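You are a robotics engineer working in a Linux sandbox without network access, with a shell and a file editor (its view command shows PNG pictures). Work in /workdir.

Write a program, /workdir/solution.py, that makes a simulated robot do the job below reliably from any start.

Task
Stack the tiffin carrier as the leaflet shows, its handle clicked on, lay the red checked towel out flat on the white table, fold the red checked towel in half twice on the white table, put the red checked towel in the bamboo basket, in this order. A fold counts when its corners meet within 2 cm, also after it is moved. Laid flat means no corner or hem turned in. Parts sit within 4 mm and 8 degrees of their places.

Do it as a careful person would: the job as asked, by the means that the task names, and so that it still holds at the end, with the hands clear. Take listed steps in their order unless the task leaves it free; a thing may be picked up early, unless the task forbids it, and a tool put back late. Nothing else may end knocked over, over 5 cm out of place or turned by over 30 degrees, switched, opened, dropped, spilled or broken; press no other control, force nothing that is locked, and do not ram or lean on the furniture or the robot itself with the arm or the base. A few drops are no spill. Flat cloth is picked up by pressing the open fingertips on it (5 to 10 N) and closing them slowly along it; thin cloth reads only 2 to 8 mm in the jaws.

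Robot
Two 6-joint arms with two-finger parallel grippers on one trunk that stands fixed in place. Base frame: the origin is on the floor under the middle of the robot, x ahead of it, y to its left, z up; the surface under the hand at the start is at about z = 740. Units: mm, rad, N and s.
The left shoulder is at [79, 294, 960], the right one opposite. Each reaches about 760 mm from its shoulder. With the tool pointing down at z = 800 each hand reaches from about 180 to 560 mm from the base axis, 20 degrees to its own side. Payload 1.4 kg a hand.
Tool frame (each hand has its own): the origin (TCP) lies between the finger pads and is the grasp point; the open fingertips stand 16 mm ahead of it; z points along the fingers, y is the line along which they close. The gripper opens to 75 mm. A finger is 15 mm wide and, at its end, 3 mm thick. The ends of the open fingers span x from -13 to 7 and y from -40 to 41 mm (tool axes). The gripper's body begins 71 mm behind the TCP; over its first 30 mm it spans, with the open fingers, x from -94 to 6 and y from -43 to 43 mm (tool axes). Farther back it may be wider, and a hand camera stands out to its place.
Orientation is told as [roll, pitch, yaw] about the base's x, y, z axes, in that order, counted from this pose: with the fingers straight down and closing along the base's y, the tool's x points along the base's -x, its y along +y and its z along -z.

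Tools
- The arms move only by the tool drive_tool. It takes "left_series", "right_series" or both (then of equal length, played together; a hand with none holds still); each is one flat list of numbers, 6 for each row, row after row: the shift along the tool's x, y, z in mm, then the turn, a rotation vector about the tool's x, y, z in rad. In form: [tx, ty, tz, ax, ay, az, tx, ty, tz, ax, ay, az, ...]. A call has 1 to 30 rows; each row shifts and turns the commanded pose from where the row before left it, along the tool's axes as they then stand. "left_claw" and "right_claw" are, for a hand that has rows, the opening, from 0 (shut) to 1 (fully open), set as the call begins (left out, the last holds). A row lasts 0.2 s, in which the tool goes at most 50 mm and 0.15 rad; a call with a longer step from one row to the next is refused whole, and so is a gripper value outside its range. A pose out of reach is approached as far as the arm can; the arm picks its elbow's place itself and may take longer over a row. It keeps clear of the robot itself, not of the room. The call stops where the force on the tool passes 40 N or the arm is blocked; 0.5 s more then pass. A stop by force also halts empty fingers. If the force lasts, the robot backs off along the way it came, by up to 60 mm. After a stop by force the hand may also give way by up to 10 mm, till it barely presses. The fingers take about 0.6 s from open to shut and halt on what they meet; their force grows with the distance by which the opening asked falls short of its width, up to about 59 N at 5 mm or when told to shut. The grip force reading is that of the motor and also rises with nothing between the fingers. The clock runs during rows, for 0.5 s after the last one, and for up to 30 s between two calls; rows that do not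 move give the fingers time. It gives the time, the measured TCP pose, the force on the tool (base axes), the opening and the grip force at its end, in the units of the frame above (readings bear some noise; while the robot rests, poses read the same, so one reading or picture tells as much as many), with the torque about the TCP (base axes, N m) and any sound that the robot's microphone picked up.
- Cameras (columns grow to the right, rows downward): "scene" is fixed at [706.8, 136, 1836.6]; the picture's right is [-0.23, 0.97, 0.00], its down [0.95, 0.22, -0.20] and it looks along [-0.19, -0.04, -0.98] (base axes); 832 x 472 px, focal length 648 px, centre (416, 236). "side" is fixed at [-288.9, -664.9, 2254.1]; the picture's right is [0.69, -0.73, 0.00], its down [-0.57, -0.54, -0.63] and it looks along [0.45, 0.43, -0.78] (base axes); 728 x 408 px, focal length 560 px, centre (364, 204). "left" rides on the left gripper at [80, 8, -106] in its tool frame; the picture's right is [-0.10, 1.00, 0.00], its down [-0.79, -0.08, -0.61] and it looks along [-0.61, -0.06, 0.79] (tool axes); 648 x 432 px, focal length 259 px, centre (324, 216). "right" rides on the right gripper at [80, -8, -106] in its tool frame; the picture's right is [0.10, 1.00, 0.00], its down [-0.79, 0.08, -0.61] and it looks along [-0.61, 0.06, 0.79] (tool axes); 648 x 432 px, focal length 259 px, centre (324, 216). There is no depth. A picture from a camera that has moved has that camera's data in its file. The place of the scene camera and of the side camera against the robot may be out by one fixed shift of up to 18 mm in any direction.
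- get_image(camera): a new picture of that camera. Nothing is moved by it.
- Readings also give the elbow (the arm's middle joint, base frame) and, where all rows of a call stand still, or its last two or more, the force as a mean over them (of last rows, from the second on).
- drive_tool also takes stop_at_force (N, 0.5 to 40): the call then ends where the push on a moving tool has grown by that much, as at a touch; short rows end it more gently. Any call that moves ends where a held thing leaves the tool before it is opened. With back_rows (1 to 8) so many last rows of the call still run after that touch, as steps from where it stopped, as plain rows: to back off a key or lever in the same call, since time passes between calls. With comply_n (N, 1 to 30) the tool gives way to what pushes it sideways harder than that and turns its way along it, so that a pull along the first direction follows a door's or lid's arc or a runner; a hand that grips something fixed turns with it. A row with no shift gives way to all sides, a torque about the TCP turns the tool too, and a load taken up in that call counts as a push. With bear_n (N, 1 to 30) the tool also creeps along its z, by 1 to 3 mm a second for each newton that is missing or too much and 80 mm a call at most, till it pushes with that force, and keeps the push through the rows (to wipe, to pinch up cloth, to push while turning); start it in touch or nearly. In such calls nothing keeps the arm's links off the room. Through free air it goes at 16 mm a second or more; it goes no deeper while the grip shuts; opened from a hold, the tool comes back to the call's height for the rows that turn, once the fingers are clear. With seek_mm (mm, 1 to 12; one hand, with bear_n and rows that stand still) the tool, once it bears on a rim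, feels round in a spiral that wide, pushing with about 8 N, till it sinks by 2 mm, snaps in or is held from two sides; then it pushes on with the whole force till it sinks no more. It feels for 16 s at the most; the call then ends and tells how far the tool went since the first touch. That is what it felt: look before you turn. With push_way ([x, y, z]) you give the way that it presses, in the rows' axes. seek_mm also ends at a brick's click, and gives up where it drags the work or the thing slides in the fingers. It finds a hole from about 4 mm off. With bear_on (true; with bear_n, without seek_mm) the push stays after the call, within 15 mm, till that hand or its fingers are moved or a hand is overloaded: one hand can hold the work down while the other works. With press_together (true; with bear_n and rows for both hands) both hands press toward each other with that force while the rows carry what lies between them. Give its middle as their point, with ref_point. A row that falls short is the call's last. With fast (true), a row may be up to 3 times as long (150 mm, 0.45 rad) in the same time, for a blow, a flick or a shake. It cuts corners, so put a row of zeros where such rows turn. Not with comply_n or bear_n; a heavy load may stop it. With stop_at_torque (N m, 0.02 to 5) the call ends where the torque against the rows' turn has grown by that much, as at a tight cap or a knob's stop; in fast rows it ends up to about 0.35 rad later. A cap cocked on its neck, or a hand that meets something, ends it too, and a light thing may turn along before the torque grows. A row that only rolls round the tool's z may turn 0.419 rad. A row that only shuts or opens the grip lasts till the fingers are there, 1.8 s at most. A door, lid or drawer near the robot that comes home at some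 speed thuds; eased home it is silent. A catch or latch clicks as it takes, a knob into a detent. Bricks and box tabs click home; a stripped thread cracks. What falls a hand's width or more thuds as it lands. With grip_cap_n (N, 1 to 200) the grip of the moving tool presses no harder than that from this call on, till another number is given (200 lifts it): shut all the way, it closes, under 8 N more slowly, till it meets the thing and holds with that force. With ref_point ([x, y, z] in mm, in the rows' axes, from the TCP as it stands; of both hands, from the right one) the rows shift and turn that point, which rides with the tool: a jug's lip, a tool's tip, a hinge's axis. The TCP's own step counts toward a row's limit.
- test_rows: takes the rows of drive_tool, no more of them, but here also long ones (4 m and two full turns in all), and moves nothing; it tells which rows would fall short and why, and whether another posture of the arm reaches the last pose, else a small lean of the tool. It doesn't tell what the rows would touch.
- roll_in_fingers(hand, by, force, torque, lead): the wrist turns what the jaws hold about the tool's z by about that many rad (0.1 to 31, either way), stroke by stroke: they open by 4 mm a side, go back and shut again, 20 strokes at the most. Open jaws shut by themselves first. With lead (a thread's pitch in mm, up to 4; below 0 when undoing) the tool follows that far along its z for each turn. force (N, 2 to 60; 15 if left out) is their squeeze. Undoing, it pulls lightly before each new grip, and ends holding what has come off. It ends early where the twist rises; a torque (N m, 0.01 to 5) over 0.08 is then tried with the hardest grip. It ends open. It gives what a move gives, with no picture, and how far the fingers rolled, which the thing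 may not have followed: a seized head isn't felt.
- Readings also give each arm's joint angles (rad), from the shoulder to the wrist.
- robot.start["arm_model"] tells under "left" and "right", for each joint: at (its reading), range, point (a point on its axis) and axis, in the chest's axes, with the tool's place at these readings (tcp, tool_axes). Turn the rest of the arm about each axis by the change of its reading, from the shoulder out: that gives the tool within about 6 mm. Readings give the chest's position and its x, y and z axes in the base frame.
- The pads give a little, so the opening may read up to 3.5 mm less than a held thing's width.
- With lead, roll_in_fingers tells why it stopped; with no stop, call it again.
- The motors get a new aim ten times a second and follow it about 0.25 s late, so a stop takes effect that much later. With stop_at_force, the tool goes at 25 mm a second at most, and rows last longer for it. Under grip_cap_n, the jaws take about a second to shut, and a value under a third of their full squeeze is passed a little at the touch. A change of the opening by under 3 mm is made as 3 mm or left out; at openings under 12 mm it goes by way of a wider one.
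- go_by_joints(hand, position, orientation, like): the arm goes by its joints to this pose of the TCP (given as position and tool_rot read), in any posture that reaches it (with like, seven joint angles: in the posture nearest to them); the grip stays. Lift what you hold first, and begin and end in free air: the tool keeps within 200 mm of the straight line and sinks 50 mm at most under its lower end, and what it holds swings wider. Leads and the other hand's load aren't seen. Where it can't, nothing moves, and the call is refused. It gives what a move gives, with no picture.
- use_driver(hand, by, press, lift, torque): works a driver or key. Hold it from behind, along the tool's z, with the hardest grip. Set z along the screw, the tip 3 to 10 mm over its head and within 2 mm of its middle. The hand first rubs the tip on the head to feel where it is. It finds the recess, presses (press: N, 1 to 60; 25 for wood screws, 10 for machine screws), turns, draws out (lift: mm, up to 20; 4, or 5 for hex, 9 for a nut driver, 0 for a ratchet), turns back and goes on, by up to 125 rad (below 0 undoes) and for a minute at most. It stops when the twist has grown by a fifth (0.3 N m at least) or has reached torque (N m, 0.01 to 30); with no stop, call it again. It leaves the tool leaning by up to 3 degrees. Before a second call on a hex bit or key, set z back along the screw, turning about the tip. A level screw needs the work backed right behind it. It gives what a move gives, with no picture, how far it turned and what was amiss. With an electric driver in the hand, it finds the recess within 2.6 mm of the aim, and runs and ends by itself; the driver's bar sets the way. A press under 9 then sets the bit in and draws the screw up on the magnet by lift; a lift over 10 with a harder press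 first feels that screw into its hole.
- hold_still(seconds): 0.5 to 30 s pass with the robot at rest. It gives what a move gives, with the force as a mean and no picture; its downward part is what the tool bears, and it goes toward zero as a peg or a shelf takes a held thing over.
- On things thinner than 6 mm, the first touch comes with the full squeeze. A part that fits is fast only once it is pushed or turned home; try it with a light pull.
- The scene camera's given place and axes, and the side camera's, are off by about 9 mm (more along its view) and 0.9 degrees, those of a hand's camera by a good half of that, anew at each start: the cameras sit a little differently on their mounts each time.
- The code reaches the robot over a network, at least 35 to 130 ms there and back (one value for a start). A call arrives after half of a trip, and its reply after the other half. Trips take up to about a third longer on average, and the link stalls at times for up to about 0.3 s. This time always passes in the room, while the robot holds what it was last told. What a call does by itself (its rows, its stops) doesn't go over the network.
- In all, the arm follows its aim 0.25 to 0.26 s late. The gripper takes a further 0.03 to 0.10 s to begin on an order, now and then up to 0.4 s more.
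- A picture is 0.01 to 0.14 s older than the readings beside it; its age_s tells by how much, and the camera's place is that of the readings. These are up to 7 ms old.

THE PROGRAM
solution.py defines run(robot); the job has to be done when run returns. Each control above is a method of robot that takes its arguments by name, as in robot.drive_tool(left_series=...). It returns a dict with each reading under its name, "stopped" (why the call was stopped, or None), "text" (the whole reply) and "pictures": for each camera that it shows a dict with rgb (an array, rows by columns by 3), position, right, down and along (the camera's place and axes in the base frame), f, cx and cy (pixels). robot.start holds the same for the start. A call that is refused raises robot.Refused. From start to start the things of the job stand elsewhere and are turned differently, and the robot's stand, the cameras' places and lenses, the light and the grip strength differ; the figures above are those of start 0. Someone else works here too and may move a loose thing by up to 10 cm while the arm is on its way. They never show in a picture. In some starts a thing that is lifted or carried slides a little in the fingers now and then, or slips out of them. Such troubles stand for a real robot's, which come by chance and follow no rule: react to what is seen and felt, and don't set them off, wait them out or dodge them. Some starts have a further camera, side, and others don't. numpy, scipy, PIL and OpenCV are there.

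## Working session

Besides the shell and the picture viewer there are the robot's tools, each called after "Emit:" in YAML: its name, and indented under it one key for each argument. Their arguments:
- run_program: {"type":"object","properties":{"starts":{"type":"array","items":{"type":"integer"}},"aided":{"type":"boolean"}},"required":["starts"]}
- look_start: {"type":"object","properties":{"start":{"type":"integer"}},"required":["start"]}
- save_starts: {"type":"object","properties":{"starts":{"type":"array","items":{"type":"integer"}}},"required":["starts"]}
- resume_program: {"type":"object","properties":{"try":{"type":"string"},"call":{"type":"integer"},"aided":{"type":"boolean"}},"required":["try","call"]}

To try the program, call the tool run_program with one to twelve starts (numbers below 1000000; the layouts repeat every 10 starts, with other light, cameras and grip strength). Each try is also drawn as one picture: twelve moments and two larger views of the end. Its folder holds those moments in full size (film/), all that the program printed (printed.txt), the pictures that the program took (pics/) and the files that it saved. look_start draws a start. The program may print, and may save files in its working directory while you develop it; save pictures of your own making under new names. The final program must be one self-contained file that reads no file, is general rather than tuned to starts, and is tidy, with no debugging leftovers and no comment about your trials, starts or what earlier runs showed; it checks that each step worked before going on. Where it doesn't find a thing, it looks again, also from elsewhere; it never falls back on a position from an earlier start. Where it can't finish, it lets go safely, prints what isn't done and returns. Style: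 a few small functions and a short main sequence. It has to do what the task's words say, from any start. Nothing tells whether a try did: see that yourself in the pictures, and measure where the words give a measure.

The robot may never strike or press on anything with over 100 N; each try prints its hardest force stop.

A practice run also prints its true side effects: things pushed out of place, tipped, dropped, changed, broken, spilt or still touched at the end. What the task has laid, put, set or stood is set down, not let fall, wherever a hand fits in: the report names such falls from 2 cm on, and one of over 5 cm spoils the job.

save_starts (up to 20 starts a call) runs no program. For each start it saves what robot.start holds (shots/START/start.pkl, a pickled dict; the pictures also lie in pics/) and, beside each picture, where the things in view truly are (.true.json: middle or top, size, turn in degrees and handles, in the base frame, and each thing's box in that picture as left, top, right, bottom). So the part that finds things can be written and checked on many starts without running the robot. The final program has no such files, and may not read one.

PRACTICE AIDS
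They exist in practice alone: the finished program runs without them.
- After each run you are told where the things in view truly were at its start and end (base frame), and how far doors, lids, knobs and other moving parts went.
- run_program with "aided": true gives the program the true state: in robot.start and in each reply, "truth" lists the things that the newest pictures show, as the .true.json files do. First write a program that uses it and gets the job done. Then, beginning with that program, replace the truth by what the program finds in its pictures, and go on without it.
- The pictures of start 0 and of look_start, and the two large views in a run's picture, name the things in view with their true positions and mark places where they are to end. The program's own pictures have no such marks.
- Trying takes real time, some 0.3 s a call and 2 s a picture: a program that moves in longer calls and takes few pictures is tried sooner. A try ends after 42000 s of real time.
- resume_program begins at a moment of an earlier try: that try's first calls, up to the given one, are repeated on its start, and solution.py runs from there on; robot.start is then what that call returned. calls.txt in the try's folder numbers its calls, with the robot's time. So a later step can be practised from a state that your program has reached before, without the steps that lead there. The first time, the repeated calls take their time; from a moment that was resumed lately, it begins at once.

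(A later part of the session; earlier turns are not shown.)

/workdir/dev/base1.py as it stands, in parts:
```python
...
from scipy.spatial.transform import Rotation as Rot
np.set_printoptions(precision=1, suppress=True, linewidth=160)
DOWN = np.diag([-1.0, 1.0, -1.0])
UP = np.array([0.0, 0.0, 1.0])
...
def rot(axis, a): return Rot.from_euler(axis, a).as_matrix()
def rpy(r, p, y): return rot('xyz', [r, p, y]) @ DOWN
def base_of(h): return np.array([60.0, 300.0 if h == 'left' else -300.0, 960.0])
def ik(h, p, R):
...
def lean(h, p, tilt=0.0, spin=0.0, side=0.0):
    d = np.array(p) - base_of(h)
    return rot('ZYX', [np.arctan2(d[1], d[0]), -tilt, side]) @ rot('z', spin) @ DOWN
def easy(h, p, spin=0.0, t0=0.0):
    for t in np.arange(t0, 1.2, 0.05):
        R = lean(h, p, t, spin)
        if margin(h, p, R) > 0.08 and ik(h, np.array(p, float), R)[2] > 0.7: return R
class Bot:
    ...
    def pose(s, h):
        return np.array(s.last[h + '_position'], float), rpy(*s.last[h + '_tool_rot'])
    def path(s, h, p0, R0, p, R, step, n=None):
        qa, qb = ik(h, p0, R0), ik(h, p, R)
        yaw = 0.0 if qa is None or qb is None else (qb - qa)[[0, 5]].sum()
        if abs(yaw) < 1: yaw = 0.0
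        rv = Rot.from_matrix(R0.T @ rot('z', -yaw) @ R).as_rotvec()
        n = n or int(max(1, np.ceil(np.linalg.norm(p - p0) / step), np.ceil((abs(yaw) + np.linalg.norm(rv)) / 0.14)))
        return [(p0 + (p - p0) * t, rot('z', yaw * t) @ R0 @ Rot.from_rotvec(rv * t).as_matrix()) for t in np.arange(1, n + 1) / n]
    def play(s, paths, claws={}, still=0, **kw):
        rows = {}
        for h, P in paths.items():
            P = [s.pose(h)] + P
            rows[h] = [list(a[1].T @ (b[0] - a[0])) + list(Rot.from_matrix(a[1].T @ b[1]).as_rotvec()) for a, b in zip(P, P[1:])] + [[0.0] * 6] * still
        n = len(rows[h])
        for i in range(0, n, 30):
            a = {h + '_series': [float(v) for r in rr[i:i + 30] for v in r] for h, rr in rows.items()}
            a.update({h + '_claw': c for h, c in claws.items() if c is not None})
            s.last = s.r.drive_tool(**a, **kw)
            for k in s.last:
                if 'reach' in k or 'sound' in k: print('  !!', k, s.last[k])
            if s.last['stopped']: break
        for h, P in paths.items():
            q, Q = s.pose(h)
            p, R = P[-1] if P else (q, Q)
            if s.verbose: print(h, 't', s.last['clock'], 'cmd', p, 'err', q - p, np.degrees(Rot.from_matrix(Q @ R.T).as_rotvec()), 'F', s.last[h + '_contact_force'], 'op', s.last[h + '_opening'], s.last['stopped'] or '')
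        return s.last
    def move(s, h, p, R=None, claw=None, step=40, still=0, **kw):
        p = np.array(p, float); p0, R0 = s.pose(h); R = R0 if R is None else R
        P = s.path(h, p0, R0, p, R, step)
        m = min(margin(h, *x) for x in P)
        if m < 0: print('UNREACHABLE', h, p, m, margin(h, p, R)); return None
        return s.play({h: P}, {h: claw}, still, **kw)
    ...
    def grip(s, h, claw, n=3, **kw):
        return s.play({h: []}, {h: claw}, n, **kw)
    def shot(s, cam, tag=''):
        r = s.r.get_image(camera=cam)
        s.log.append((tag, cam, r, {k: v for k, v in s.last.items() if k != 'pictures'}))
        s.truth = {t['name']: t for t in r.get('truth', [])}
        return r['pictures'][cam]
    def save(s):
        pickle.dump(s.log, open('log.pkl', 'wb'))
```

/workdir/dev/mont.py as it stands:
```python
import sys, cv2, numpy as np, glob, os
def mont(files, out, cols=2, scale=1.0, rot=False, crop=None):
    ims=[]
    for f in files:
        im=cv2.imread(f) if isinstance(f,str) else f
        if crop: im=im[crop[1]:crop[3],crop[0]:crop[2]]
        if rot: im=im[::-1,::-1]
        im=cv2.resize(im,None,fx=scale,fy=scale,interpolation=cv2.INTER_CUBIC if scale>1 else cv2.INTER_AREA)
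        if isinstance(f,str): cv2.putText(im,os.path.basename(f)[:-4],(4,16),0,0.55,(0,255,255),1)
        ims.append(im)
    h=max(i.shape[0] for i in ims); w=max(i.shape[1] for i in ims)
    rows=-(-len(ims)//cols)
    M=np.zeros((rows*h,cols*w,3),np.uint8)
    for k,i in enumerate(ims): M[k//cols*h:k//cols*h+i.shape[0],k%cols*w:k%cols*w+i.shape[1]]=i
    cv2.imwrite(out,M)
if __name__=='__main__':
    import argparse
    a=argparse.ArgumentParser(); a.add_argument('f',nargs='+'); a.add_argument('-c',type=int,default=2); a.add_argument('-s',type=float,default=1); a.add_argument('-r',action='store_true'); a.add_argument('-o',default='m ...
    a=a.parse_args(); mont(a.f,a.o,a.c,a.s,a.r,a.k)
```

```bash
cd /workdir; head -9 runs/003_start0/printed.txt
python3 - <<'EOF'
import pickle,sys,numpy as np
sys.path.insert(0,'dev')
from mont import mont
ims=[]
for s in (4,):
    L=pickle.load(open(f'runs/003_start{s}/log.pkl','rb'))
    ims+=[l[2]['pictures'][l[1]]['rgb'][:,:,::-1] for l in L if l[0]=='handle']
mont(ims[:5],'my/a.png',2,1.8,crop=(100,0,548,250))
EOF
```

```text
[-0.28, 0.236, 1.528, 1.384, -0.004, 0.28] [0.281, 0.236, 0.0, 1.529, 1.382, 1.567, 0.279]
[0.552, 0.294, 1.541, 1.31, 0.003, -0.55] [0.552, 0.291, 0.0, 1.543, 1.309, 1.567, 0.55]
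right t 2.2 cmd [ 290. -420.  960.] err [-1.2  1.6  1.2] [-0.   0.2 -0.2] F [-2.7, 2.3, -1.6] op 75.0 
left t 3.2 cmd [ 330.  250. 1000.] err [ 0.8 -1.2  0.9] [0.  0.1 0. ] F [0.3, 0.0, 0.1] op 75.0 
left t 4.9 cmd [ 450.  100. 1000.] err [-2.5  2.4 -1. ] [0.2 0.3 0. ] F [-3.3, 1.6, -2.3] op 75.0 
left t 6.7 cmd [591.  60. 824.] err [ 0.8 -2.9  1.1] [ 0.1  0.3 -0.3] F [-6.0, 3.3, 0.6] op 75.0 
left t 7.8 cmd [601. 110. 799.] err [4.7 0.6 3.4] [-0.4 -1.   0.2] F [-0.7, 0.6, 0.8] op 75.0 
UNREACHABLE left [571.  90. 799.] -1 0.5433275797651391
UNREACHABLE left [571.  40. 804.] -1 0.706471088874679
```

View /workdir/my/a.png

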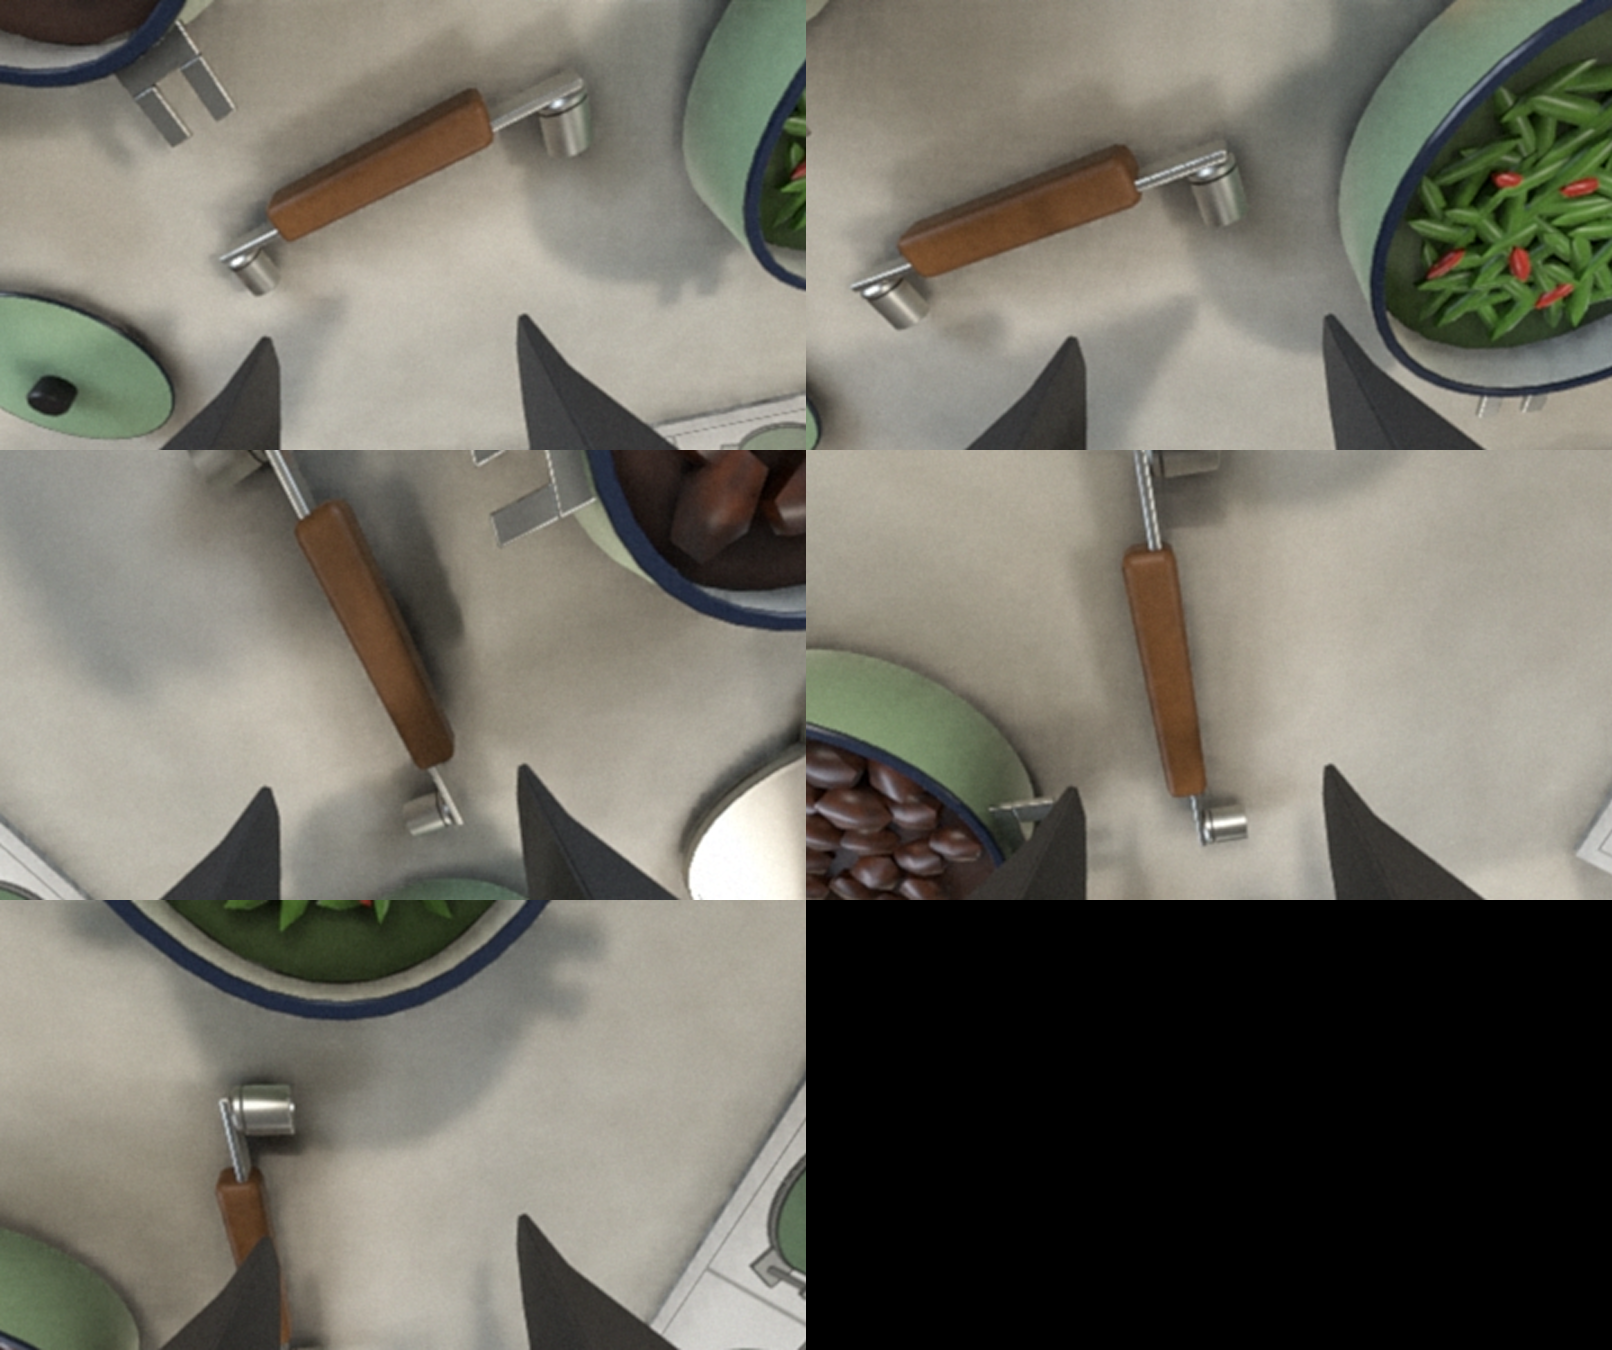

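```bash
cd /workdir; cat > dev/cal1.py <<'EOF'
import pickle,sys,numpy as np,cv2
sys.path.insert(0,'dev')
from base1 import *
from scipy.optimize import least_squares
from scipy.ndimage import map_coordinates, gaussian_filter
np.set_printoptions(precision=2,suppress=True,linewidth=170)
def camR(P): 
    R=np.array([P['right'],P['down'],P['along']]).T
    u,_,v=np.linalg.svd(R); return u@v
def proj(X,c,R,P):
    Y=(X-c)@R; z=np.maximum(Y[...,2],1e-3)
    return np.stack([P['cx']-.5+P['f']*Y[...,0]/z,P['cy']-.5+P['f']*Y[...,1]/z],-1)
def rimmap(rgb):
    im=cv2.GaussianBlur(rgb.astype(np.float32),(0,0),0.7)
    m=im[:200].reshape(-1,3); v=m.mean(1); sat=(m.max(1)-m.min(1))/(v+1)
    w=np.median(m[(v>np.percentile(v,50))&(sat<0.4)],0)
    n=im/w
    blue=(n[...,2]-np.maximum(n[...,0],n[...,1]))/(n.mean(2)+0.1)
    return np.clip(blue*4,0,1), n.mean(2)
def samp(M,uv): return map_coordinates(M,[uv[...,1],uv[...,0]],order=1,mode='constant',cval=np.nan)
A=np.linspace(0,2*np.pi,72,endpoint=False); U=np.c_[np.cos(A),np.sin(A),0*A]
def fit(P,C,tcp,RAD=52.0,x0=None):
    blue,val=rimmap(P['rgb']); c0=np.array(P['position']); R0=camR(P)
    X=(C[:,None]+RAD*U).reshape(-1,3); Tn=np.tile(np.c_[-np.sin(A),np.cos(A),0*A],(len(C),1))
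    def pose(x):
        D=Rot.from_rotvec(x[3:]/57.3).as_matrix(); return tcp+x[:3]+D@(c0-tcp), D@R0
    dt=cv2.distanceTransform((blue<0.5).astype(np.uint8),cv2.DIST_L2,5)
    best=None; rng=np.random.default_rng(0)
    for k in range(12):
        xi=np.r_[rng.normal(0,3,3),rng.normal(0,2,3)] if k or x0 is None else x0
        f=lambda x: np.r_[np.nan_to_num(samp(dt,proj(X,*pose(x),P)),nan=4),x[:3]/4,x[3:]/2]
        r=least_squares(f,xi,loss='cauchy',f_scale=3,max_nfev=25)
        if best is None or r.cost<best.cost: best=r
    x=best.x
    for it in range(3):
        uv=proj(X,*pose(x),P); t=proj(X+Tn,*pose(x),P)-uv; n=np.c_[t[:,1],-t[:,0]]; n/=np.linalg.norm(n,axis=1)[:,None]+1e-9
        s=np.arange(-8,8.1,.5); pts=uv[:,None]+s[:,None]*n[:,None]
        B=samp(blue,pts); ok=np.isfinite(B).all(1); B=np.nan_to_num(B)
        B=np.clip(B-0.3,0,.5); ok&=(B.max(1)>.3)&(B[:,0]<.05)&(B[:,-1]<.05)
        off=(B*s).sum(1)/(B.sum(1)+1e-9); tgt=uv+off[:,None]*n
        f=lambda x: np.r_[((proj(X,*pose(x),P)-tgt)*n).sum(1)[ok]/.5,x[:3]/20,x[3:]/6]
        r=least_squares(f,x,loss='soft_l1'); x=r.x
    sd=np.sqrt(np.diag(np.linalg.inv(r.jac.T@r.jac)))
    return x,sd,ok.reshape(len(C),-1).sum(1),np.median(np.abs(r.fun))*.5,(X[ok],tgt[ok],n[ok],np.repeat(np.arange(len(C)),72)[ok])
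if __name__=='__main__':
  for s in (0,4,5):
    L=pickle.load(open(f'runs/003_start{s}/log.pkl','rb')); T={}
    for l in L: T.update({t['name']:t for t in l[2]['truth']})
    C=np.array([T[n+' tier']['centre'][:2]+[789.5] for n in ('rice','rendang','green bean')])
    out=[];x0=None
    for l in L:
        if l[0]!='cal': continue
        h=l[1]; P=l[2]['pictures'][h]; tcp=np.array(l[3][h+'_position']); R=rpy(*l[3][h+'_tool_rot'])
        x,sd,n,res,obs=fit(P,C,tcp,x0=x0)
        q=ik(h,tcp,R)
        if (n>15).sum()>=2 and res<.4: 
            x0=x; out.append((h,q,tcp,R,x,sd,obs,{k:v for k,v in P.items() if k!='rgb'},l[3]))
            if s==4: print(h[0],q,x.round(1),sd.max().round(1),n,round(res,2))
    pickle.dump((C,out),open(f'my/cal{s}.pkl','wb'))
    for h in ('left','right'):
        X=np.array([o[4] for o in out if o[0]==h]); print(s,h,len(X),X.mean(0),X.std(0))
EOF
time python3 dev/cal1.py
```

```text
0 left 23 [-3.18 -6.62 -2.99  0.55 -2.59  0.63] [3.4  2.34 1.53 0.57 0.39 0.32]
0 right 6 [ 5.67  2.25 -6.77 -2.17 -0.55  0.05] [1.49 2.79 2.05 0.44 0.57 0.41]
l [-0.56  0.45  1.73  0.58 -0.02 -0.56] [ 2.   1.6  1.6 -2.  -0.8  0.1] 0.6 [36 41  0] 0.18
l [-0.68  0.56  1.48  1.02 -0.06 -1.1 ] [ 0.5 -1.4 -0.8 -2.  -0.8  0.5] 1.1 [37 40  0] 0.24
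l [-0.84  0.32  1.72  0.88  0.23 -0.8 ] [ 1.7 -2.8  0.1 -1.   0.6 -0. ] 1.3 [38 42  0] 0.11
l [-0.74  0.53  1.33  0.97 -0.05  1.1 ] [ 1.1  4.4 -2.9  0.4 -0.7  0.4] 1.0 [39 44  3] 0.12
l [-0.72  0.75  1.05  1.12 -0.15  0.96] [ 1.2  2.9 -3.2  0.4 -0.7  0.3] 0.6 [44 43  3] 0.11
l [-0.8   0.27  1.74  0.77  0.03 -1.02] [-0.8 -0.4 -1.4 -2.8  0.2 -0.5] 1.6 [40 21  0] 0.22
l [-0.66  0.42  1.65  0.83 -0.06  0.41] [ 1.8  2.1 -0.4 -0.5 -1.   0.3] 0.3 [46 39 11] 0.11
l [-0.49  0.63  1.41  0.88 -0.24 -0.01] [ 3.9  1.7 -0.2 -1.  -0.3 -0. ] 0.5 [48 26  0] 0.23
l [-0.69  0.99  0.82  1.05  0.18 -1.08] [ 0.1  0.3  1.9 -2.5 -1.  -0. ] 1.0 [46 17  0] 0.19
l [-0.51  0.54  1.33  1.25 -0.07  0.38] [ 2.8  1.6 -0.3 -0.6 -1.   0.4] 0.7 [38 45 34] 0.11
l [-0.53  0.68  1.44  0.95 -0.14  1.36] [ 0.2  5.9  0.1  0.5 -1.4  0.5] 0.5 [45 25  1] 0.13
l [-0.64  0.73  1.34  1.   -0.01 -0.37] [ 4.4  0.7 -0.9 -1.4 -0.2  0.4] 0.4 [43 35  0] 0.22
l [-0.59  0.2   1.49  1.4   0.07 -0.04] [-12.6  11.9   0.3  -4.7  -4.3   0.1] 6.0 [ 0 29 19] 0.1
l [-0.42  0.4   1.32  1.03 -0.11 -0.19] [ 6.9  1.3 -2.5 -1.8  0.  -0.5] 3.2 [21 16  0] 0.14
r [ 0.71  0.94  0.75  1.19 -0.2  -0.5 ] [ 8.  -9.9 -9.6 -2.3  3.4  2.3] 0.6 [29 46 13] 0.24
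4 left 14 [ 0.95  2.14 -0.62 -1.36 -0.82  0.13] [4.21 3.43 1.46 1.39 1.08 0.32]
4 right 1 [ 7.98 -9.9  -9.63 -2.31  3.4   2.28] [0. 0. 0. 0. 0. 0.]
5 left 6 [  2.89  10.   -12.76   1.59   2.44   3.24] [4.81 3.65 1.96 1.12 0.64 0.28]
5 right 3 [ 11.6   -9.35 -11.01  -4.77   3.66   2.92] [3.18 4.99 3.06 0.98 0.38 0.13]
real	0m15.410s
user	0m14.846s
sys	0m0.296s
```

```bash
cd /workdir; python3 - <<'EOF'
import pickle,sys,numpy as np,cv2
sys.path.insert(0,'dev')
from mont import mont
ims=[]
for s in range(20):
    d=pickle.load(open(f'shots/{s}/start.pkl','rb'))
    h='left' if d['left_position'][1]<400 else 'right' if d['right_position'][1]>-200 else 'left'
    im=d['pictures'][h]['rgb'][40:290,:,::-1].copy(); cv2.putText(im,f'{s}{h[0]}',(5,20),0,.7,(0,255,255),2)
    if s not in (0,1,11,13,15,10,18,19): ims.append(im)
mont(ims,'my/a.png',3,0.8)
EOF
```

```text
(no output)
```

View /workdir/my/a.png

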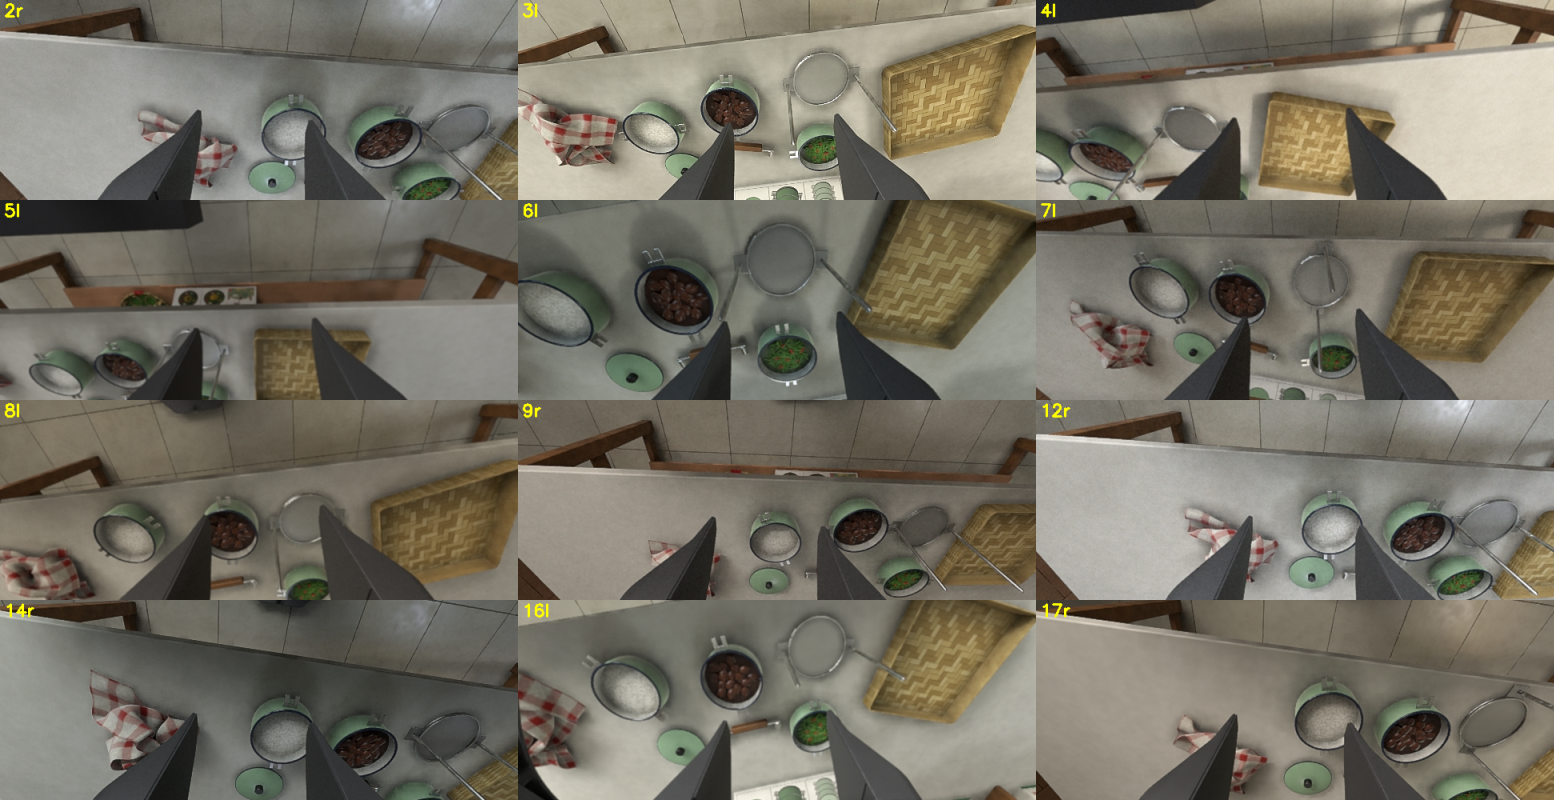

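```bash
cd /workdir; cat > dev/cal2.py <<'EOF'
import pickle,sys,numpy as np,cv2
sys.path.insert(0,'dev')
from base1 import *
from scipy.optimize import least_squares
np.set_printoptions(precision=2,suppress=True,linewidth=170)
class View:
    def __init__(s,P,c=None,R=None):
        s.rgb=P['rgb']; s.f=P['f']; s.mid=np.array([P['cx'],P['cy']])-.5
        u,_,v=np.linalg.svd(np.array([P['right'],P['down'],P['along']]).T)
        s.c=np.array(P['position']) if c is None else c; s.R=u@v if R is None else R
        s.g=np.log(s.rgb[...,:2].mean(2).astype(np.float32)+8)
    def px(s,X):
        Y=(X-s.c)@s.R; return s.mid+s.f*Y[...,:2]/np.maximum(Y[...,2:],1)
    def at(s,im,X):
        uv=s.px(X).astype(np.float32)
        return cv2.remap(im,uv,None,cv2.INTER_LINEAR,borderMode=cv2.BORDER_CONSTANT,borderValue=0)
def find_rings(v,z=789.5):
    xs=np.arange(200,720,1.5); ys=np.arange(-250,500,1.5)
    X=np.stack(np.meshgrid(xs,ys,[z],indexing='ij'),-1)[:,:,0]
    g=v.at(v.g,X); ok=cv2.erode((g>1).astype(np.uint8),np.ones((5,5)))
    r=cv2.morphologyEx(g,cv2.MORPH_BLACKHAT,cv2.getStructuringElement(cv2.MORPH_ELLIPSE,(9,9)))*ok
    r=cv2.dilate(np.clip((r-.2)/.3,0,1),np.ones((3,3)))
    best=0
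    for rad in np.arange(47,58,1.5)/1.5:
        yy,xx=np.mgrid[-50:51,-50:51]; d=np.hypot(xx,yy)
        k=(abs(d-rad)<.7).astype(np.float32); k/=k.sum(); k2=(abs(d-rad-7)<.7).astype(np.float32); k-=k2/k2.sum()
        best=np.maximum(best,cv2.filter2D(r,-1,k))
    out=[]
    for _ in range(5):
        i,j=np.unravel_index(best.argmax(),best.shape)
        if best[i,j]<.3: break
        out.append((X[i,j],best[i,j])); cv2.circle(best,(j,i),50,0,-1)
    return out
A=np.linspace(0,2*np.pi,90,endpoint=False); U=np.c_[np.cos(A),np.sin(A),0*A]
B=np.c_[1+0*A,np.cos(A),np.sin(A),np.cos(2*A),np.sin(2*A),np.cos(3*A),np.sin(3*A)]
def trace(v,c):
    rs=np.arange(36,68.1,.25); X=c+U[:,None]*rs[:,None]
    g=v.at(v.g,X); ok=g.min(1)>1
    r=cv2.morphologyEx(g,cv2.MORPH_BLACKHAT,np.ones((1,53)))
    rb=cv2.GaussianBlur(r,(0,0),sigmaX=5,sigmaY=.01)
    fit=np.full(len(A),52.0)
    for w in (6,3,2):
        k=(rb*np.exp(-.5*((rs-fit[:,None])/w)**2)).argmax(1); good=ok&(rb[np.arange(len(A)),k]>.25)
        if good.sum()<20: return None
        x=least_squares(lambda x:np.r_[(B@x+52-rs[k])[good],x[3:5]/3,x[5:]*2],np.zeros(7),loss='cauchy',f_scale=.7).x; fit=B@x+52
    out=[]
    lin=np.exp(g)
    for i in np.where(good&(abs(rs[k]-fit)<1.2))[0]:
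        d=np.gradient(cv2.GaussianBlur(lin[i][None],(0,0),2)[0]); lo=max(k[i]-20,0)
        a=lo+d[lo:k[i]].argmin(); b=k[i]+d[k[i]:k[i]+20].argmax()
        out.append((i,(rs[a]+rs[b])/2,rs[b]-rs[a]))
    out=np.array(out); i=out[:,0].astype(int); m=abs(out[:,1]-fit[i])<.8
    return v.px(c+U[i]*out[:,1:2])[m], np.median(out[:,2])
if __name__=='__main__':
  for s in (0,4,5):
    L=pickle.load(open(f'runs/003_start{s}/log.pkl','rb')); T={}
    for l in L: T.update({t['name']:t for t in l[2]['truth']})
    C=np.array([T[n+' tier']['centre'][:2]+[789.5] for n in ('rice','rendang','green bean')])
    out=[];W=[]; nf=0
    for l in L:
        if l[0]!='cal': continue
        h=l[1]; v=View(l[2]['pictures'][h]); tcp=np.array(l[3][h+'_position']); R=rpy(*l[3][h+'_tool_rot'])
        obs=[]
        for c,sc in find_rings(v):
            d=np.linalg.norm(C-c,axis=1)
            if d.min()>55: nf+=1; continue
            t=trace(v,c)
            if t is not None and len(t[0])>25: obs.append((d.argmin(),t[0])); W.append(t[1])
        out.append(dict(h=h,q=ik(h,tcp,R),tcp=tcp,R=R,c=v.c,Rc=v.R,obs=obs,F=l[3][h+'_contact_force'],M=l[3][h+'_ft_torque']))
    print(s,[len(o['obs']) for o in out],nf,np.percentile(W,[10,50,90]))
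    pickle.dump((C,out),open(f'my/cal{s}.pkl','wb'))
EOF
time python3 dev/cal2.py
cat > dev/cal3.py <<'EOF'
from cal2 import *
def chain(h,q):
    b=base_of(h); Rz=rot('z',q[0]); y=Rz[:,1]
    j2=b+20*Rz[:,0]; j3=j2+264*Rz@[np.sin(q[1]),0,np.cos(q[1])]
    a=q[1]+q[2]-.2402; j4=j3+252.24*Rz@[np.sin(a),0,np.cos(a)]
    R4=Rz@rot('y',q[1]+q[2]+q[3]-np.pi); w=j4-74*R4[:,2]; R5=R4@rot('x',q[4])
    return np.array([b,j2,j3,j4,w,w]),np.array([UP,y,y,y,R4[:,0],R5[:,2]])
def basis(o):
    Pn,Ax=chain(o['h'],o['q']); c=o['c']
    J=np.c_[np.cross(Ax,c-Pn),Ax]
    com=[(Pn[1]+Pn[2])/2,(Pn[2]+Pn[3])/2,(Pn[3]+Pn[4])/2,Pn[4]-60*Ax[5]]; m=[1.3,1.1,.8,.8]; first=[1,2,3,5]
    tq=np.array([sum(mm*np.cross(cc-Pn[j],-9.81e-3*UP)@Ax[j] for cc,mm,f in zip(com,m,first) if f>=j) for j in range(6)])
    Jt=np.c_[np.cross(Ax,o['tcp']-Pn)/1000,Ax]; fr=Jt@np.r_[o['F'],o['M']]
    cols=[J*np.radians(2), (J*tq[:,None])[1:5]*np.radians([[.1],[.1],[.5],[.5]]), np.c_[o['Rc'].T*3,np.zeros((3,3))], np.c_[np.zeros((3,3)),o['Rc'].T*np.radians(.5)]]
    o['tq']=tq; o['fr']=fr; o['J']=J
    return np.vstack(cols)
def resid(o,d,C,rad):
    c=o['c']+d[:3]; R=Rot.from_rotvec(d[3:]).as_matrix()@o['Rc']; out=[]
    for k,uv in o['obs']:
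        ray=np.c_[(uv-[323.5,215.5])/258.9,np.ones(len(uv))]@R.T
        t=(C[k,2]-c[2])/ray[:,2]; X=c+t[:,None]*ray-C[k]; r=np.linalg.norm(X,axis=1); u=X/r[:,None]
        n=np.cross(ray,np.cross(UP,u)); n/=np.linalg.norm(n,axis=1)[:,None]
        out.append((r-rad)*abs((n*u).sum(1))*258.9/t)
    return np.concatenate(out)
if __name__=='__main__':
 for s in (0,4,5):
    C,O=pickle.load(open(f'my/cal{s}.pkl','rb'))
    for h in ('left','right'):
        Oh=[o for o in O if o['h']==h]
        for a,b in zip(Oh[:1]+Oh,Oh): b['dq']=np.sign(b['q']-a['q'])
        Oh=[o for o in Oh[1:] if o['obs']]
        B0=[basis(o) for o in Oh]
        for name,Bs in (('off',[b[[0,1,2,3,4,5,10,11,12,13,14,15]] for b in B0]),('sag',B0),('play',[np.vstack([b,o['J']*o['dq'][:,None]*np.radians(.2)]) for b,o in zip(B0,Oh)]),('gplay',[np.vstack([b,o['J']*o['dq'][:,None]*np.radians(.2),(o['J']*np.tanh(o['tq']/.05)[:,None])[3:5]*np.radians(.2)]) for b,o in zip(B0,Oh)])):
            n=len(Bs[0])
            def f(x):
                CC=C.copy(); CC[:,:2]+=x[n:n+6].reshape(3,2)*.3
                return np.r_[np.concatenate([resid(o,x[:n]@b,CC,52+x[-1]) for o,b in zip(Oh,Bs)]),x]
            r=least_squares(f,np.zeros(n+7),loss='soft_l1',f_scale=1)
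            print(s,h,name,'rms %.2f'%np.sqrt(np.mean(r.fun[:-n-7]**2)),r.x[:n].round(1) if name in('sag','gplay') else '', 'rad %.2f'%(52+r.x[-1]))
EOF
time python3 dev/cal3.py
```

```text
Traceback (most recent call last):
  File "/workdir/dev/cal2.py", line 67, in <module>
    t=trace(v,c)
  File "/workdir/dev/cal2.py", line 50, in trace
    a=lo+d[lo:k[i]].argmin(); b=k[i]+d[k[i]:k[i]+20].argmax()
         ~~~~~~~~~~~~~~~~~^^
ValueError: attempt to get argmin of an empty sequence

real	0m3.859s
user	0m3.790s
sys	0m0.205s
Traceback (most recent call last):
  File "/workdir/dev/cal3.py", line 29, in <module>
    Oh=[o for o in O if o['h']==h]
                        ~^^^^^
TypeError: tuple indices must be integers or slices, not str

real	0m0.367s
user	0m0.495s
sys	0m0.052s
```

```bash
cd /workdir; sed -i 's/a=lo+d\[lo:k\[i\]\]/a=lo+d[lo:k[i]+1]/; s/    out=np.array(out); i=out/    if len(out)<20: return None\n    out=np.array(out); i=out/' dev/cal2.py; time python3 dev/cal2.py; time python3 dev/cal3.py
```

```text
0 [2, 2, 1, 2, 2, 3, 1, 3, 1, 2, 2, 1, 3, 2, 2, 3, 3, 2, 3, 2, 2, 2, 2, 3, 2, 3, 3, 3, 3, 3, 1, 1, 3, 1, 3, 3, 1, 3, 3, 3] 52 [3.75 4.   5.55]
4 [2, 2, 1, 2, 3, 3, 2, 2, 1, 1, 2, 1, 1, 3, 2, 2, 3, 2, 2, 2, 2, 1, 2, 2, 2, 2, 1, 2, 2, 2, 2, 2, 1, 3, 1, 1, 1, 1, 1, 3] 55 [3.5  3.75 4.6 ]
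5 [2, 2, 2, 3, 2, 3, 3, 1, 2, 2, 1, 2, 1, 2, 1, 1, 1, 2, 2, 3, 3, 1, 2, 2, 1, 3, 2, 2, 1, 1, 0, 0, 1, 1, 1, 0, 0, 0, 0, 1] 43 [3.61 4.   5.03]
0 left off rms 1.19  rad 52.34
0 left sag rms 1.11 [-0.4 -1.1  0.4 -0.7  0.8  0.7  1.3  0.1  1.1  5.1 -0.9 -0.6  1.4 -0.2 -0.9  1.2] rad 52.01
0 left play rms 1.08  rad 51.93
0 left gplay rms 1.07 [-0.4 -0.8  0.  -0.8  0.8  0.6  1.2  0.9  0.7  2.4 -1.1 -0.2  1.1 -0.1 -0.6  0.9 -0.4  0.   0.   0.1 -0.1  0.2  0.6  0.6] rad 51.94
0 right off rms 1.39  rad 52.84
0 right sag rms 1.37 [ 0.2  0.2 -0.1  0.  -1.   0.1 -0.3  0.9  0.3  1.1 -0.8  1.3  0.7  1.5  0.   1.2] rad 52.83
0 right play rms 1.27  rad 52.65
0 right gplay rms 1.27 [ 0.2 -0.2  0.4 -0.1 -1.  -0.1  0.2 -0.4  1.4  0.3 -0.9  1.1  1.4  1.5  0.2  0.8 -0.5 -0.1  0.1  0.3 -0.6 -0.5  0.4 -0.1] rad 52.65
4 left off rms 1.23  rad 52.23
4 left sag rms 1.20 [ 0.2 -0.5  0.8 -0.3 -0.6  0.1  0.8 -1.   0.8  2.5  0.6  0.2 -0.2 -2.1  0.7  0.8] rad 52.14
4 left play rms 1.10  rad 52.02
4 left gplay rms 1.09 [ 0.3 -0.3  0.6 -0.4 -0.6  0.   0.7 -0.8  0.7 -0.9  0.4  0.7 -0.2 -1.8  1.2  0.3 -0.6 -0.  -0.  -0.1 -0.3 -0.   0.3  1. ] rad 52.01
4 right off rms 1.37  rad 53.19
4 right sag rms 1.35 [-1.   0.1  0.6  0.9  1.3  1.3 -0.2 -0.   0.3  1.7  0.5  1.7  0.3  1.5 -0.7 -1.9] rad 53.16
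4 right play rms 1.23  rad 53.31
4 right gplay rms 1.21 [-0.9 -0.2  0.3  0.8  1.1  1.2 -0.   1.   1.3  7.3  0.8  0.9  1.   1.6 -0.6 -1.7 -0.4 -0.   0.6  1.  -0.2 -1.4  1.3 -1. ] rad 53.15
5 left off rms 1.44  rad 52.21
5 left sag rms 1.38 [ 0.4 -0.2  0.4  1.3 -0.4  1.3  0.5 -0.3  1.5  0.8  0.2 -1.1  1.5  1.1  0.8  0.1] rad 52.06
5 left play rms 1.27  rad 52.04
5 left gplay rms 1.27 [ 0.5 -0.   0.3  1.3 -0.4  1.2  0.4 -0.3  1.4 -2.8  0.1 -0.4  1.5  1.5  1.2 -0.3 -0.7 -0.  -0.1 -0.2 -0.4 -0.1  0.   0.8] rad 52.04
5 right off rms 0.97  rad 57.18
5 right sag rms 0.38 [-0.3  0.8 -0.8  1.4 -0.5  0.7 -0.6 -0.2  6.  -5.3 -0.   0.7  0.2  3.  -1.1 -1.4] rad 55.48
5 right play rms 0.30  rad 55.31
5 right gplay rms 0.29 [-0.3  1.8 -1.1  1.5 -0.5  0.4 -1.4 -0.1  5.  -0.2 -0.2  1.9 -0.9  2.5 -1.7 -1.1 -0.1  1.   1.1  0.4  0.7  0.3  0.1 -1.5] rad 55.12
real	0m12.654s
user	0m12.236s
sys	0m0.366s

real	0m25.525s
user	0m47.014s
sys	0m0.095s
```

```bash
cd /workdir; cat > dev/cal4.py <<'EOF'
from cal3 import *
from mont import mont
for s in (0,4,5):
    C,O=pickle.load(open(f'my/cal{s}.pkl','rb')); h='left'
    L=[l for l in pickle.load(open(f'runs/003_start{s}/log.pkl','rb')) if l[0]=='cal']
    for o,l in zip(O,L): o['P']=l[2]['pictures'][l[1]]
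    Oh=[o for o in O if o['h']==h]
    for a,b in zip(Oh[:1]+Oh,Oh): b['dq']=np.sign(b['q']-a['q'])
    Oh=[o for o in Oh[1:] if o['obs']]
    B0=[basis(o) for o in Oh]
    for name,Bs in (('sag',B0),('play',[np.vstack([b,o['J']*o['dq'][:,None]*np.radians(.2)]) for b,o in zip(B0,Oh)]),('gplay',[np.vstack([b,o['J']*o['dq'][:,None]*np.radians(.2),(o['J']*np.tanh(o['tq']/.05)[:,None])[3:5]*np.radians(.2)]) for b,o in zip(B0,Oh)])):
        n=len(Bs[0])
        def f(x):
            CC=C.copy(); CC[:,:2]+=x[n:n+6].reshape(3,2)*.3
            return np.r_[np.concatenate([resid(o,x[:n]@b,CC,52+x[-1]) for o,b in zip(Oh,Bs)]),x*.3]
        r=least_squares(f,np.zeros(n+7),loss='soft_l1',f_scale=1); r=least_squares(f,r.x,loss='cauchy',f_scale=.7)
        print(s,name,np.percentile(abs(r.fun),[50,75,90,97]),r.x[:n].round(1),r.x[-1].round(2))
    ims=[];E=[];M=[]
    for o,b in zip(Oh,Bs):
        d=r.x[:n]@b
        r2=least_squares(lambda x:np.r_[resid(o,d+x@o['J']*np.radians(1),C,52+r.x[-1]),x*1.5],np.zeros(6),loss='cauchy',f_scale=.5); e=r2.x@o['J']*np.radians(1)
        E.append(np.r_[r2.x,e[:3]+np.cross(e[3:],o['tcp']-o['c'])]); M+=list(abs(r2.fun[:-6]))
        v=View(o['P'],o['c']+d[:3],Rot.from_rotvec(d[3:]).as_matrix()@o['Rc'])
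        im=cv2.resize(v.rgb[:300,:,::-1],None,fx=2,fy=2)
        for k,uv in o['obs']:
            for p in uv: cv2.circle(im,tuple((p*2+1).astype(int)),1,(0,255,255),-1)
        ims.append(im)
    print('free',np.percentile(M,[50,75,90,97]),np.std(E,0))
    if s==5: mont(ims[2:6],'my/a.png',2,.6)
EOF
python3 dev/cal4.py
```

```text
0 sag [0.39 0.78 1.47 3.54] [-0.4 -0.9  0.4 -0.8  0.8  1.3  1.2 -0.   0.6  3.7 -0.1 -0.2  0.7 -0.2 -2.3  2.9] 0.31
0 play [0.32 0.67 1.5  3.57] [-0.3 -0.5  0.6 -0.9  0.8  1.   0.8 -1.3  0.8  2.6 -0.5  0.4  0.4 -0.1 -1.4  1.9 -0.6 -0.1 -0.1 -0.  -0.2 -0. ] 0.26
0 gplay [0.31 0.66 1.47 3.59] [-0.3 -0.5  0.4 -0.9  0.8  0.8  0.9 -0.6  0.6  0.7 -0.8  0.3  0.5 -0.1 -1.   1.5 -0.5 -0.1 -0.1  0.  -0.2  0.   0.2  0.6] 0.3
free [0.12 0.25 0.66 3.51] [0.33 0.95 1.18 0.73 0.29 0.56 2.52 1.06 1.21]
4 sag [0.37 0.72 1.32 3.34] [ 0.1 -0.8  0.8 -0.4 -0.6  0.2  1.1 -0.3  0.5  2.8  0.6  0.2 -0.3 -2.1  0.7  0.9] 0.24
4 play [0.32 0.61 1.07 2.93] [ 0.2 -0.4  0.8 -0.4 -0.6  0.   0.9 -1.   0.6  2.1  0.5  0.9 -0.5 -1.9  1.   0.4 -0.6 -0.  -0.  -0.  -0.3 -0.2] 0.13
4 gplay [0.3  0.58 1.1  2.84] [ 0.2 -0.5  0.6 -0.4 -0.6 -0.2  0.9 -0.3  0.4 -0.8  0.1  0.8 -0.3 -1.8  1.6 -0.2 -0.6 -0.  -0.  -0.  -0.3 -0.2  0.3  0.9] 0.13
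free [0.14 0.27 0.55 2.62] [0.14 0.14 0.14 0.15 0.22 0.24 0.62 0.67 0.84]
5 sag [0.47 0.88 1.75 4.45] [ 0.4 -0.4  0.6  1.3 -0.4  0.9  0.7 -0.8  1.9  1.2 -0.4 -1.   1.6  1.3  1.8 -1.3] 0.28
5 play [0.38 0.68 1.32 4.41] [  0.5  -0.1   0.6   1.3  -0.4  -4.4   0.5  -1.4   1.8  -0.2  -7.9   0.    1.7   1.7  14.8 -18.   -0.7  -0.   -0.2  -0.2  -0.5  -0.1] 0.21
5 gplay [0.38 0.65 1.25 4.43] [  0.5  -0.1   0.4   1.3  -0.5  -6.4   0.5  -0.3   1.3  -3.  -10.8   0.1   1.7   1.6  19.8 -24.3  -0.7  -0.   -0.1  -0.2  -0.4  -0.1   0.1   0.9] 0.2
free [0.13 0.24 0.52 3.17] [0.72 1.51 1.35 0.81 0.69 0.63 5.97 2.12 3.27]
```

View /workdir/my/a.png

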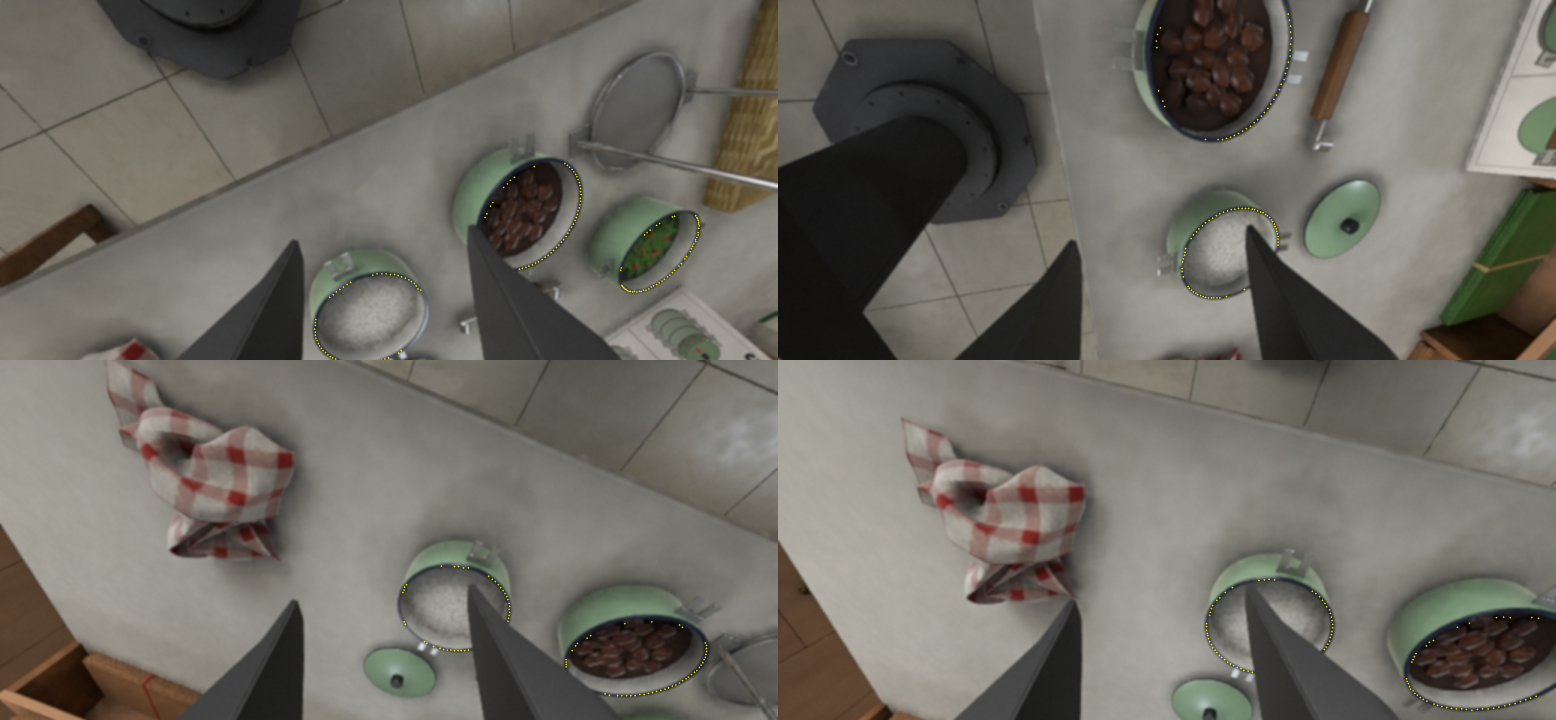

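```bash
cd /workdir
sed -i 's/^np.set_printoptions(precision=1, suppress=True, linewidth=160)/&\ndef say(*a): print(*a, file=open("log.txt","a"))/; s/if s.verbose: print/if s.verbose: say/' dev/base1.py
cat > dev/e3.py <<'EOF'
def run(robot):
    t0=time.time()
    b = Bot(robot); T = {t['name']: t for t in robot.start['truth']}
    def tw(cam='side'):
        b.shot(cam); t=b.truth.get('red checked towel'); say('   towel',t and (t['own_corners'],t['lies_open'],t['top_z']), round(time.time()-t0))
    c=np.array(T['red checked towel']['own_corners'][2]); m=np.array(T['red checked towel']['centre'])
    d=m-c; d[2]=0; d/=np.linalg.norm(d); p=c+d*22
    R=rpy(0,0,np.arctan2(d[1],d[0]))
    b.move('right',[p[0],p[1],860],R); tw('right')
    b.move('right',[p[0],p[1],785],R,claw=.5); tw('right')
    b.move('right',[p[0],p[1],735],R,stop_at_force=6,step=5); tw('right')
    b.grip('right',.5,4,bear_n=6)
    b.grip('right',0,6,bear_n=6); tw('right')
    b.move('right',[p[0],p[1],860],R); tw('right')
    b.move('right',[450,-280,1000],easy('right',[450,-280,1000])); tw('right')
    b.move('right',[480,-280,1230],easy('right',[480,-280,1230],0,.8)); tw('right'); tw('scene'); tw()
    b.move('left',[330,150,1050],easy('left',[330,150,1050],0,.3))
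    b.move('left',[420,0,1000],lean('left',[420,0,1000],.5,-.5,-.6)); tw('left')
    b.move('right',[650,-300,1150],easy('right',[650,-300,1150],0,.8)); 
    b.move('right',[550,-300,900],easy('right',[550,-300,900],0,.3)); 
    b.move('right',[340,-300,775],easy('right',[340,-300,775])); 
    b.grip('right',1)
    b.move('right',[340,-300,900])
    b.move('right',[480,-300,1000],easy('right',[480,-300,1000])); tw('right'); tw('scene')
    b.save(); print('real',time.time()-t0)
EOF
cat dev/base1.py dev/e3.py > solution.py
```

```text
(no output)
```

Emit:
run_program:
  starts: [2]
  aided: true

```text
start 2: the program ran to its end; ended at 31 s after 28 calls; force stops 0; side effects: none; picture: runs/004_start2/film.png
truly, at the start (base frame, mm): tiffin frame middle [428.0, 251.0, 831.0], turned -90.0 degrees; rice tier middle [435.0, -61.0, 766.0], turned -174.0 degrees; rendang tier middle [440.0, 104.0, 766.0], turned 178.0 degrees; green bean tier middle [560.0, 250.0, 766.0], turned -90.0 degrees; tiffin lid middle [587.0, -80.0, 753.0], turned -93.0 degrees; tiffin handle middle [580.0, 66.0, 749.0], turned -93.0 degrees; red checked towel middle [528.0, -257.0, 761.0], its own corners [[620.0, -216.0, 749.0], [563.0, -285.0, 741.0], [431.0, -335.0, 741.0], [567.0, -179.0, 741.0]], 20% lying open; white table top [737.0, 240.0, 740.0], turned -90.0 degrees; towel basket top [486.0, 472.0, 744.0], turned -81.0 degrees; bamboo basket middle [486.0, 472.0, 757.0], turned -81.0 degrees
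truly, at the end (base frame, mm): tiffin frame middle [428.0, 251.0, 831.0], turned -90.0 degrees; rice tier middle [435.0, -61.0, 766.0], turned -174.0 degrees; rendang tier middle [440.0, 104.0, 766.0], turned 178.0 degrees; green bean tier middle [560.0, 250.0, 766.0], turned -90.0 degrees; tiffin lid middle [587.0, -80.0, 753.0], turned -93.0 degrees; tiffin handle middle [580.0, 66.0, 749.0], turned -93.0 degrees; red checked towel middle [522.0, -305.0, 752.0], its own corners [[637.0, -265.0, 741.0], [568.0, -335.0, 744.0], [314.0, -302.0, 754.0], [585.0, -338.0, 750.0]], 32% lying open; white table top [737.0, 240.0, 740.0], turned -90.0 degrees; towel basket top [486.0, 472.0, 744.0], turned -81.0 degrees
real 83.47333908081055
```

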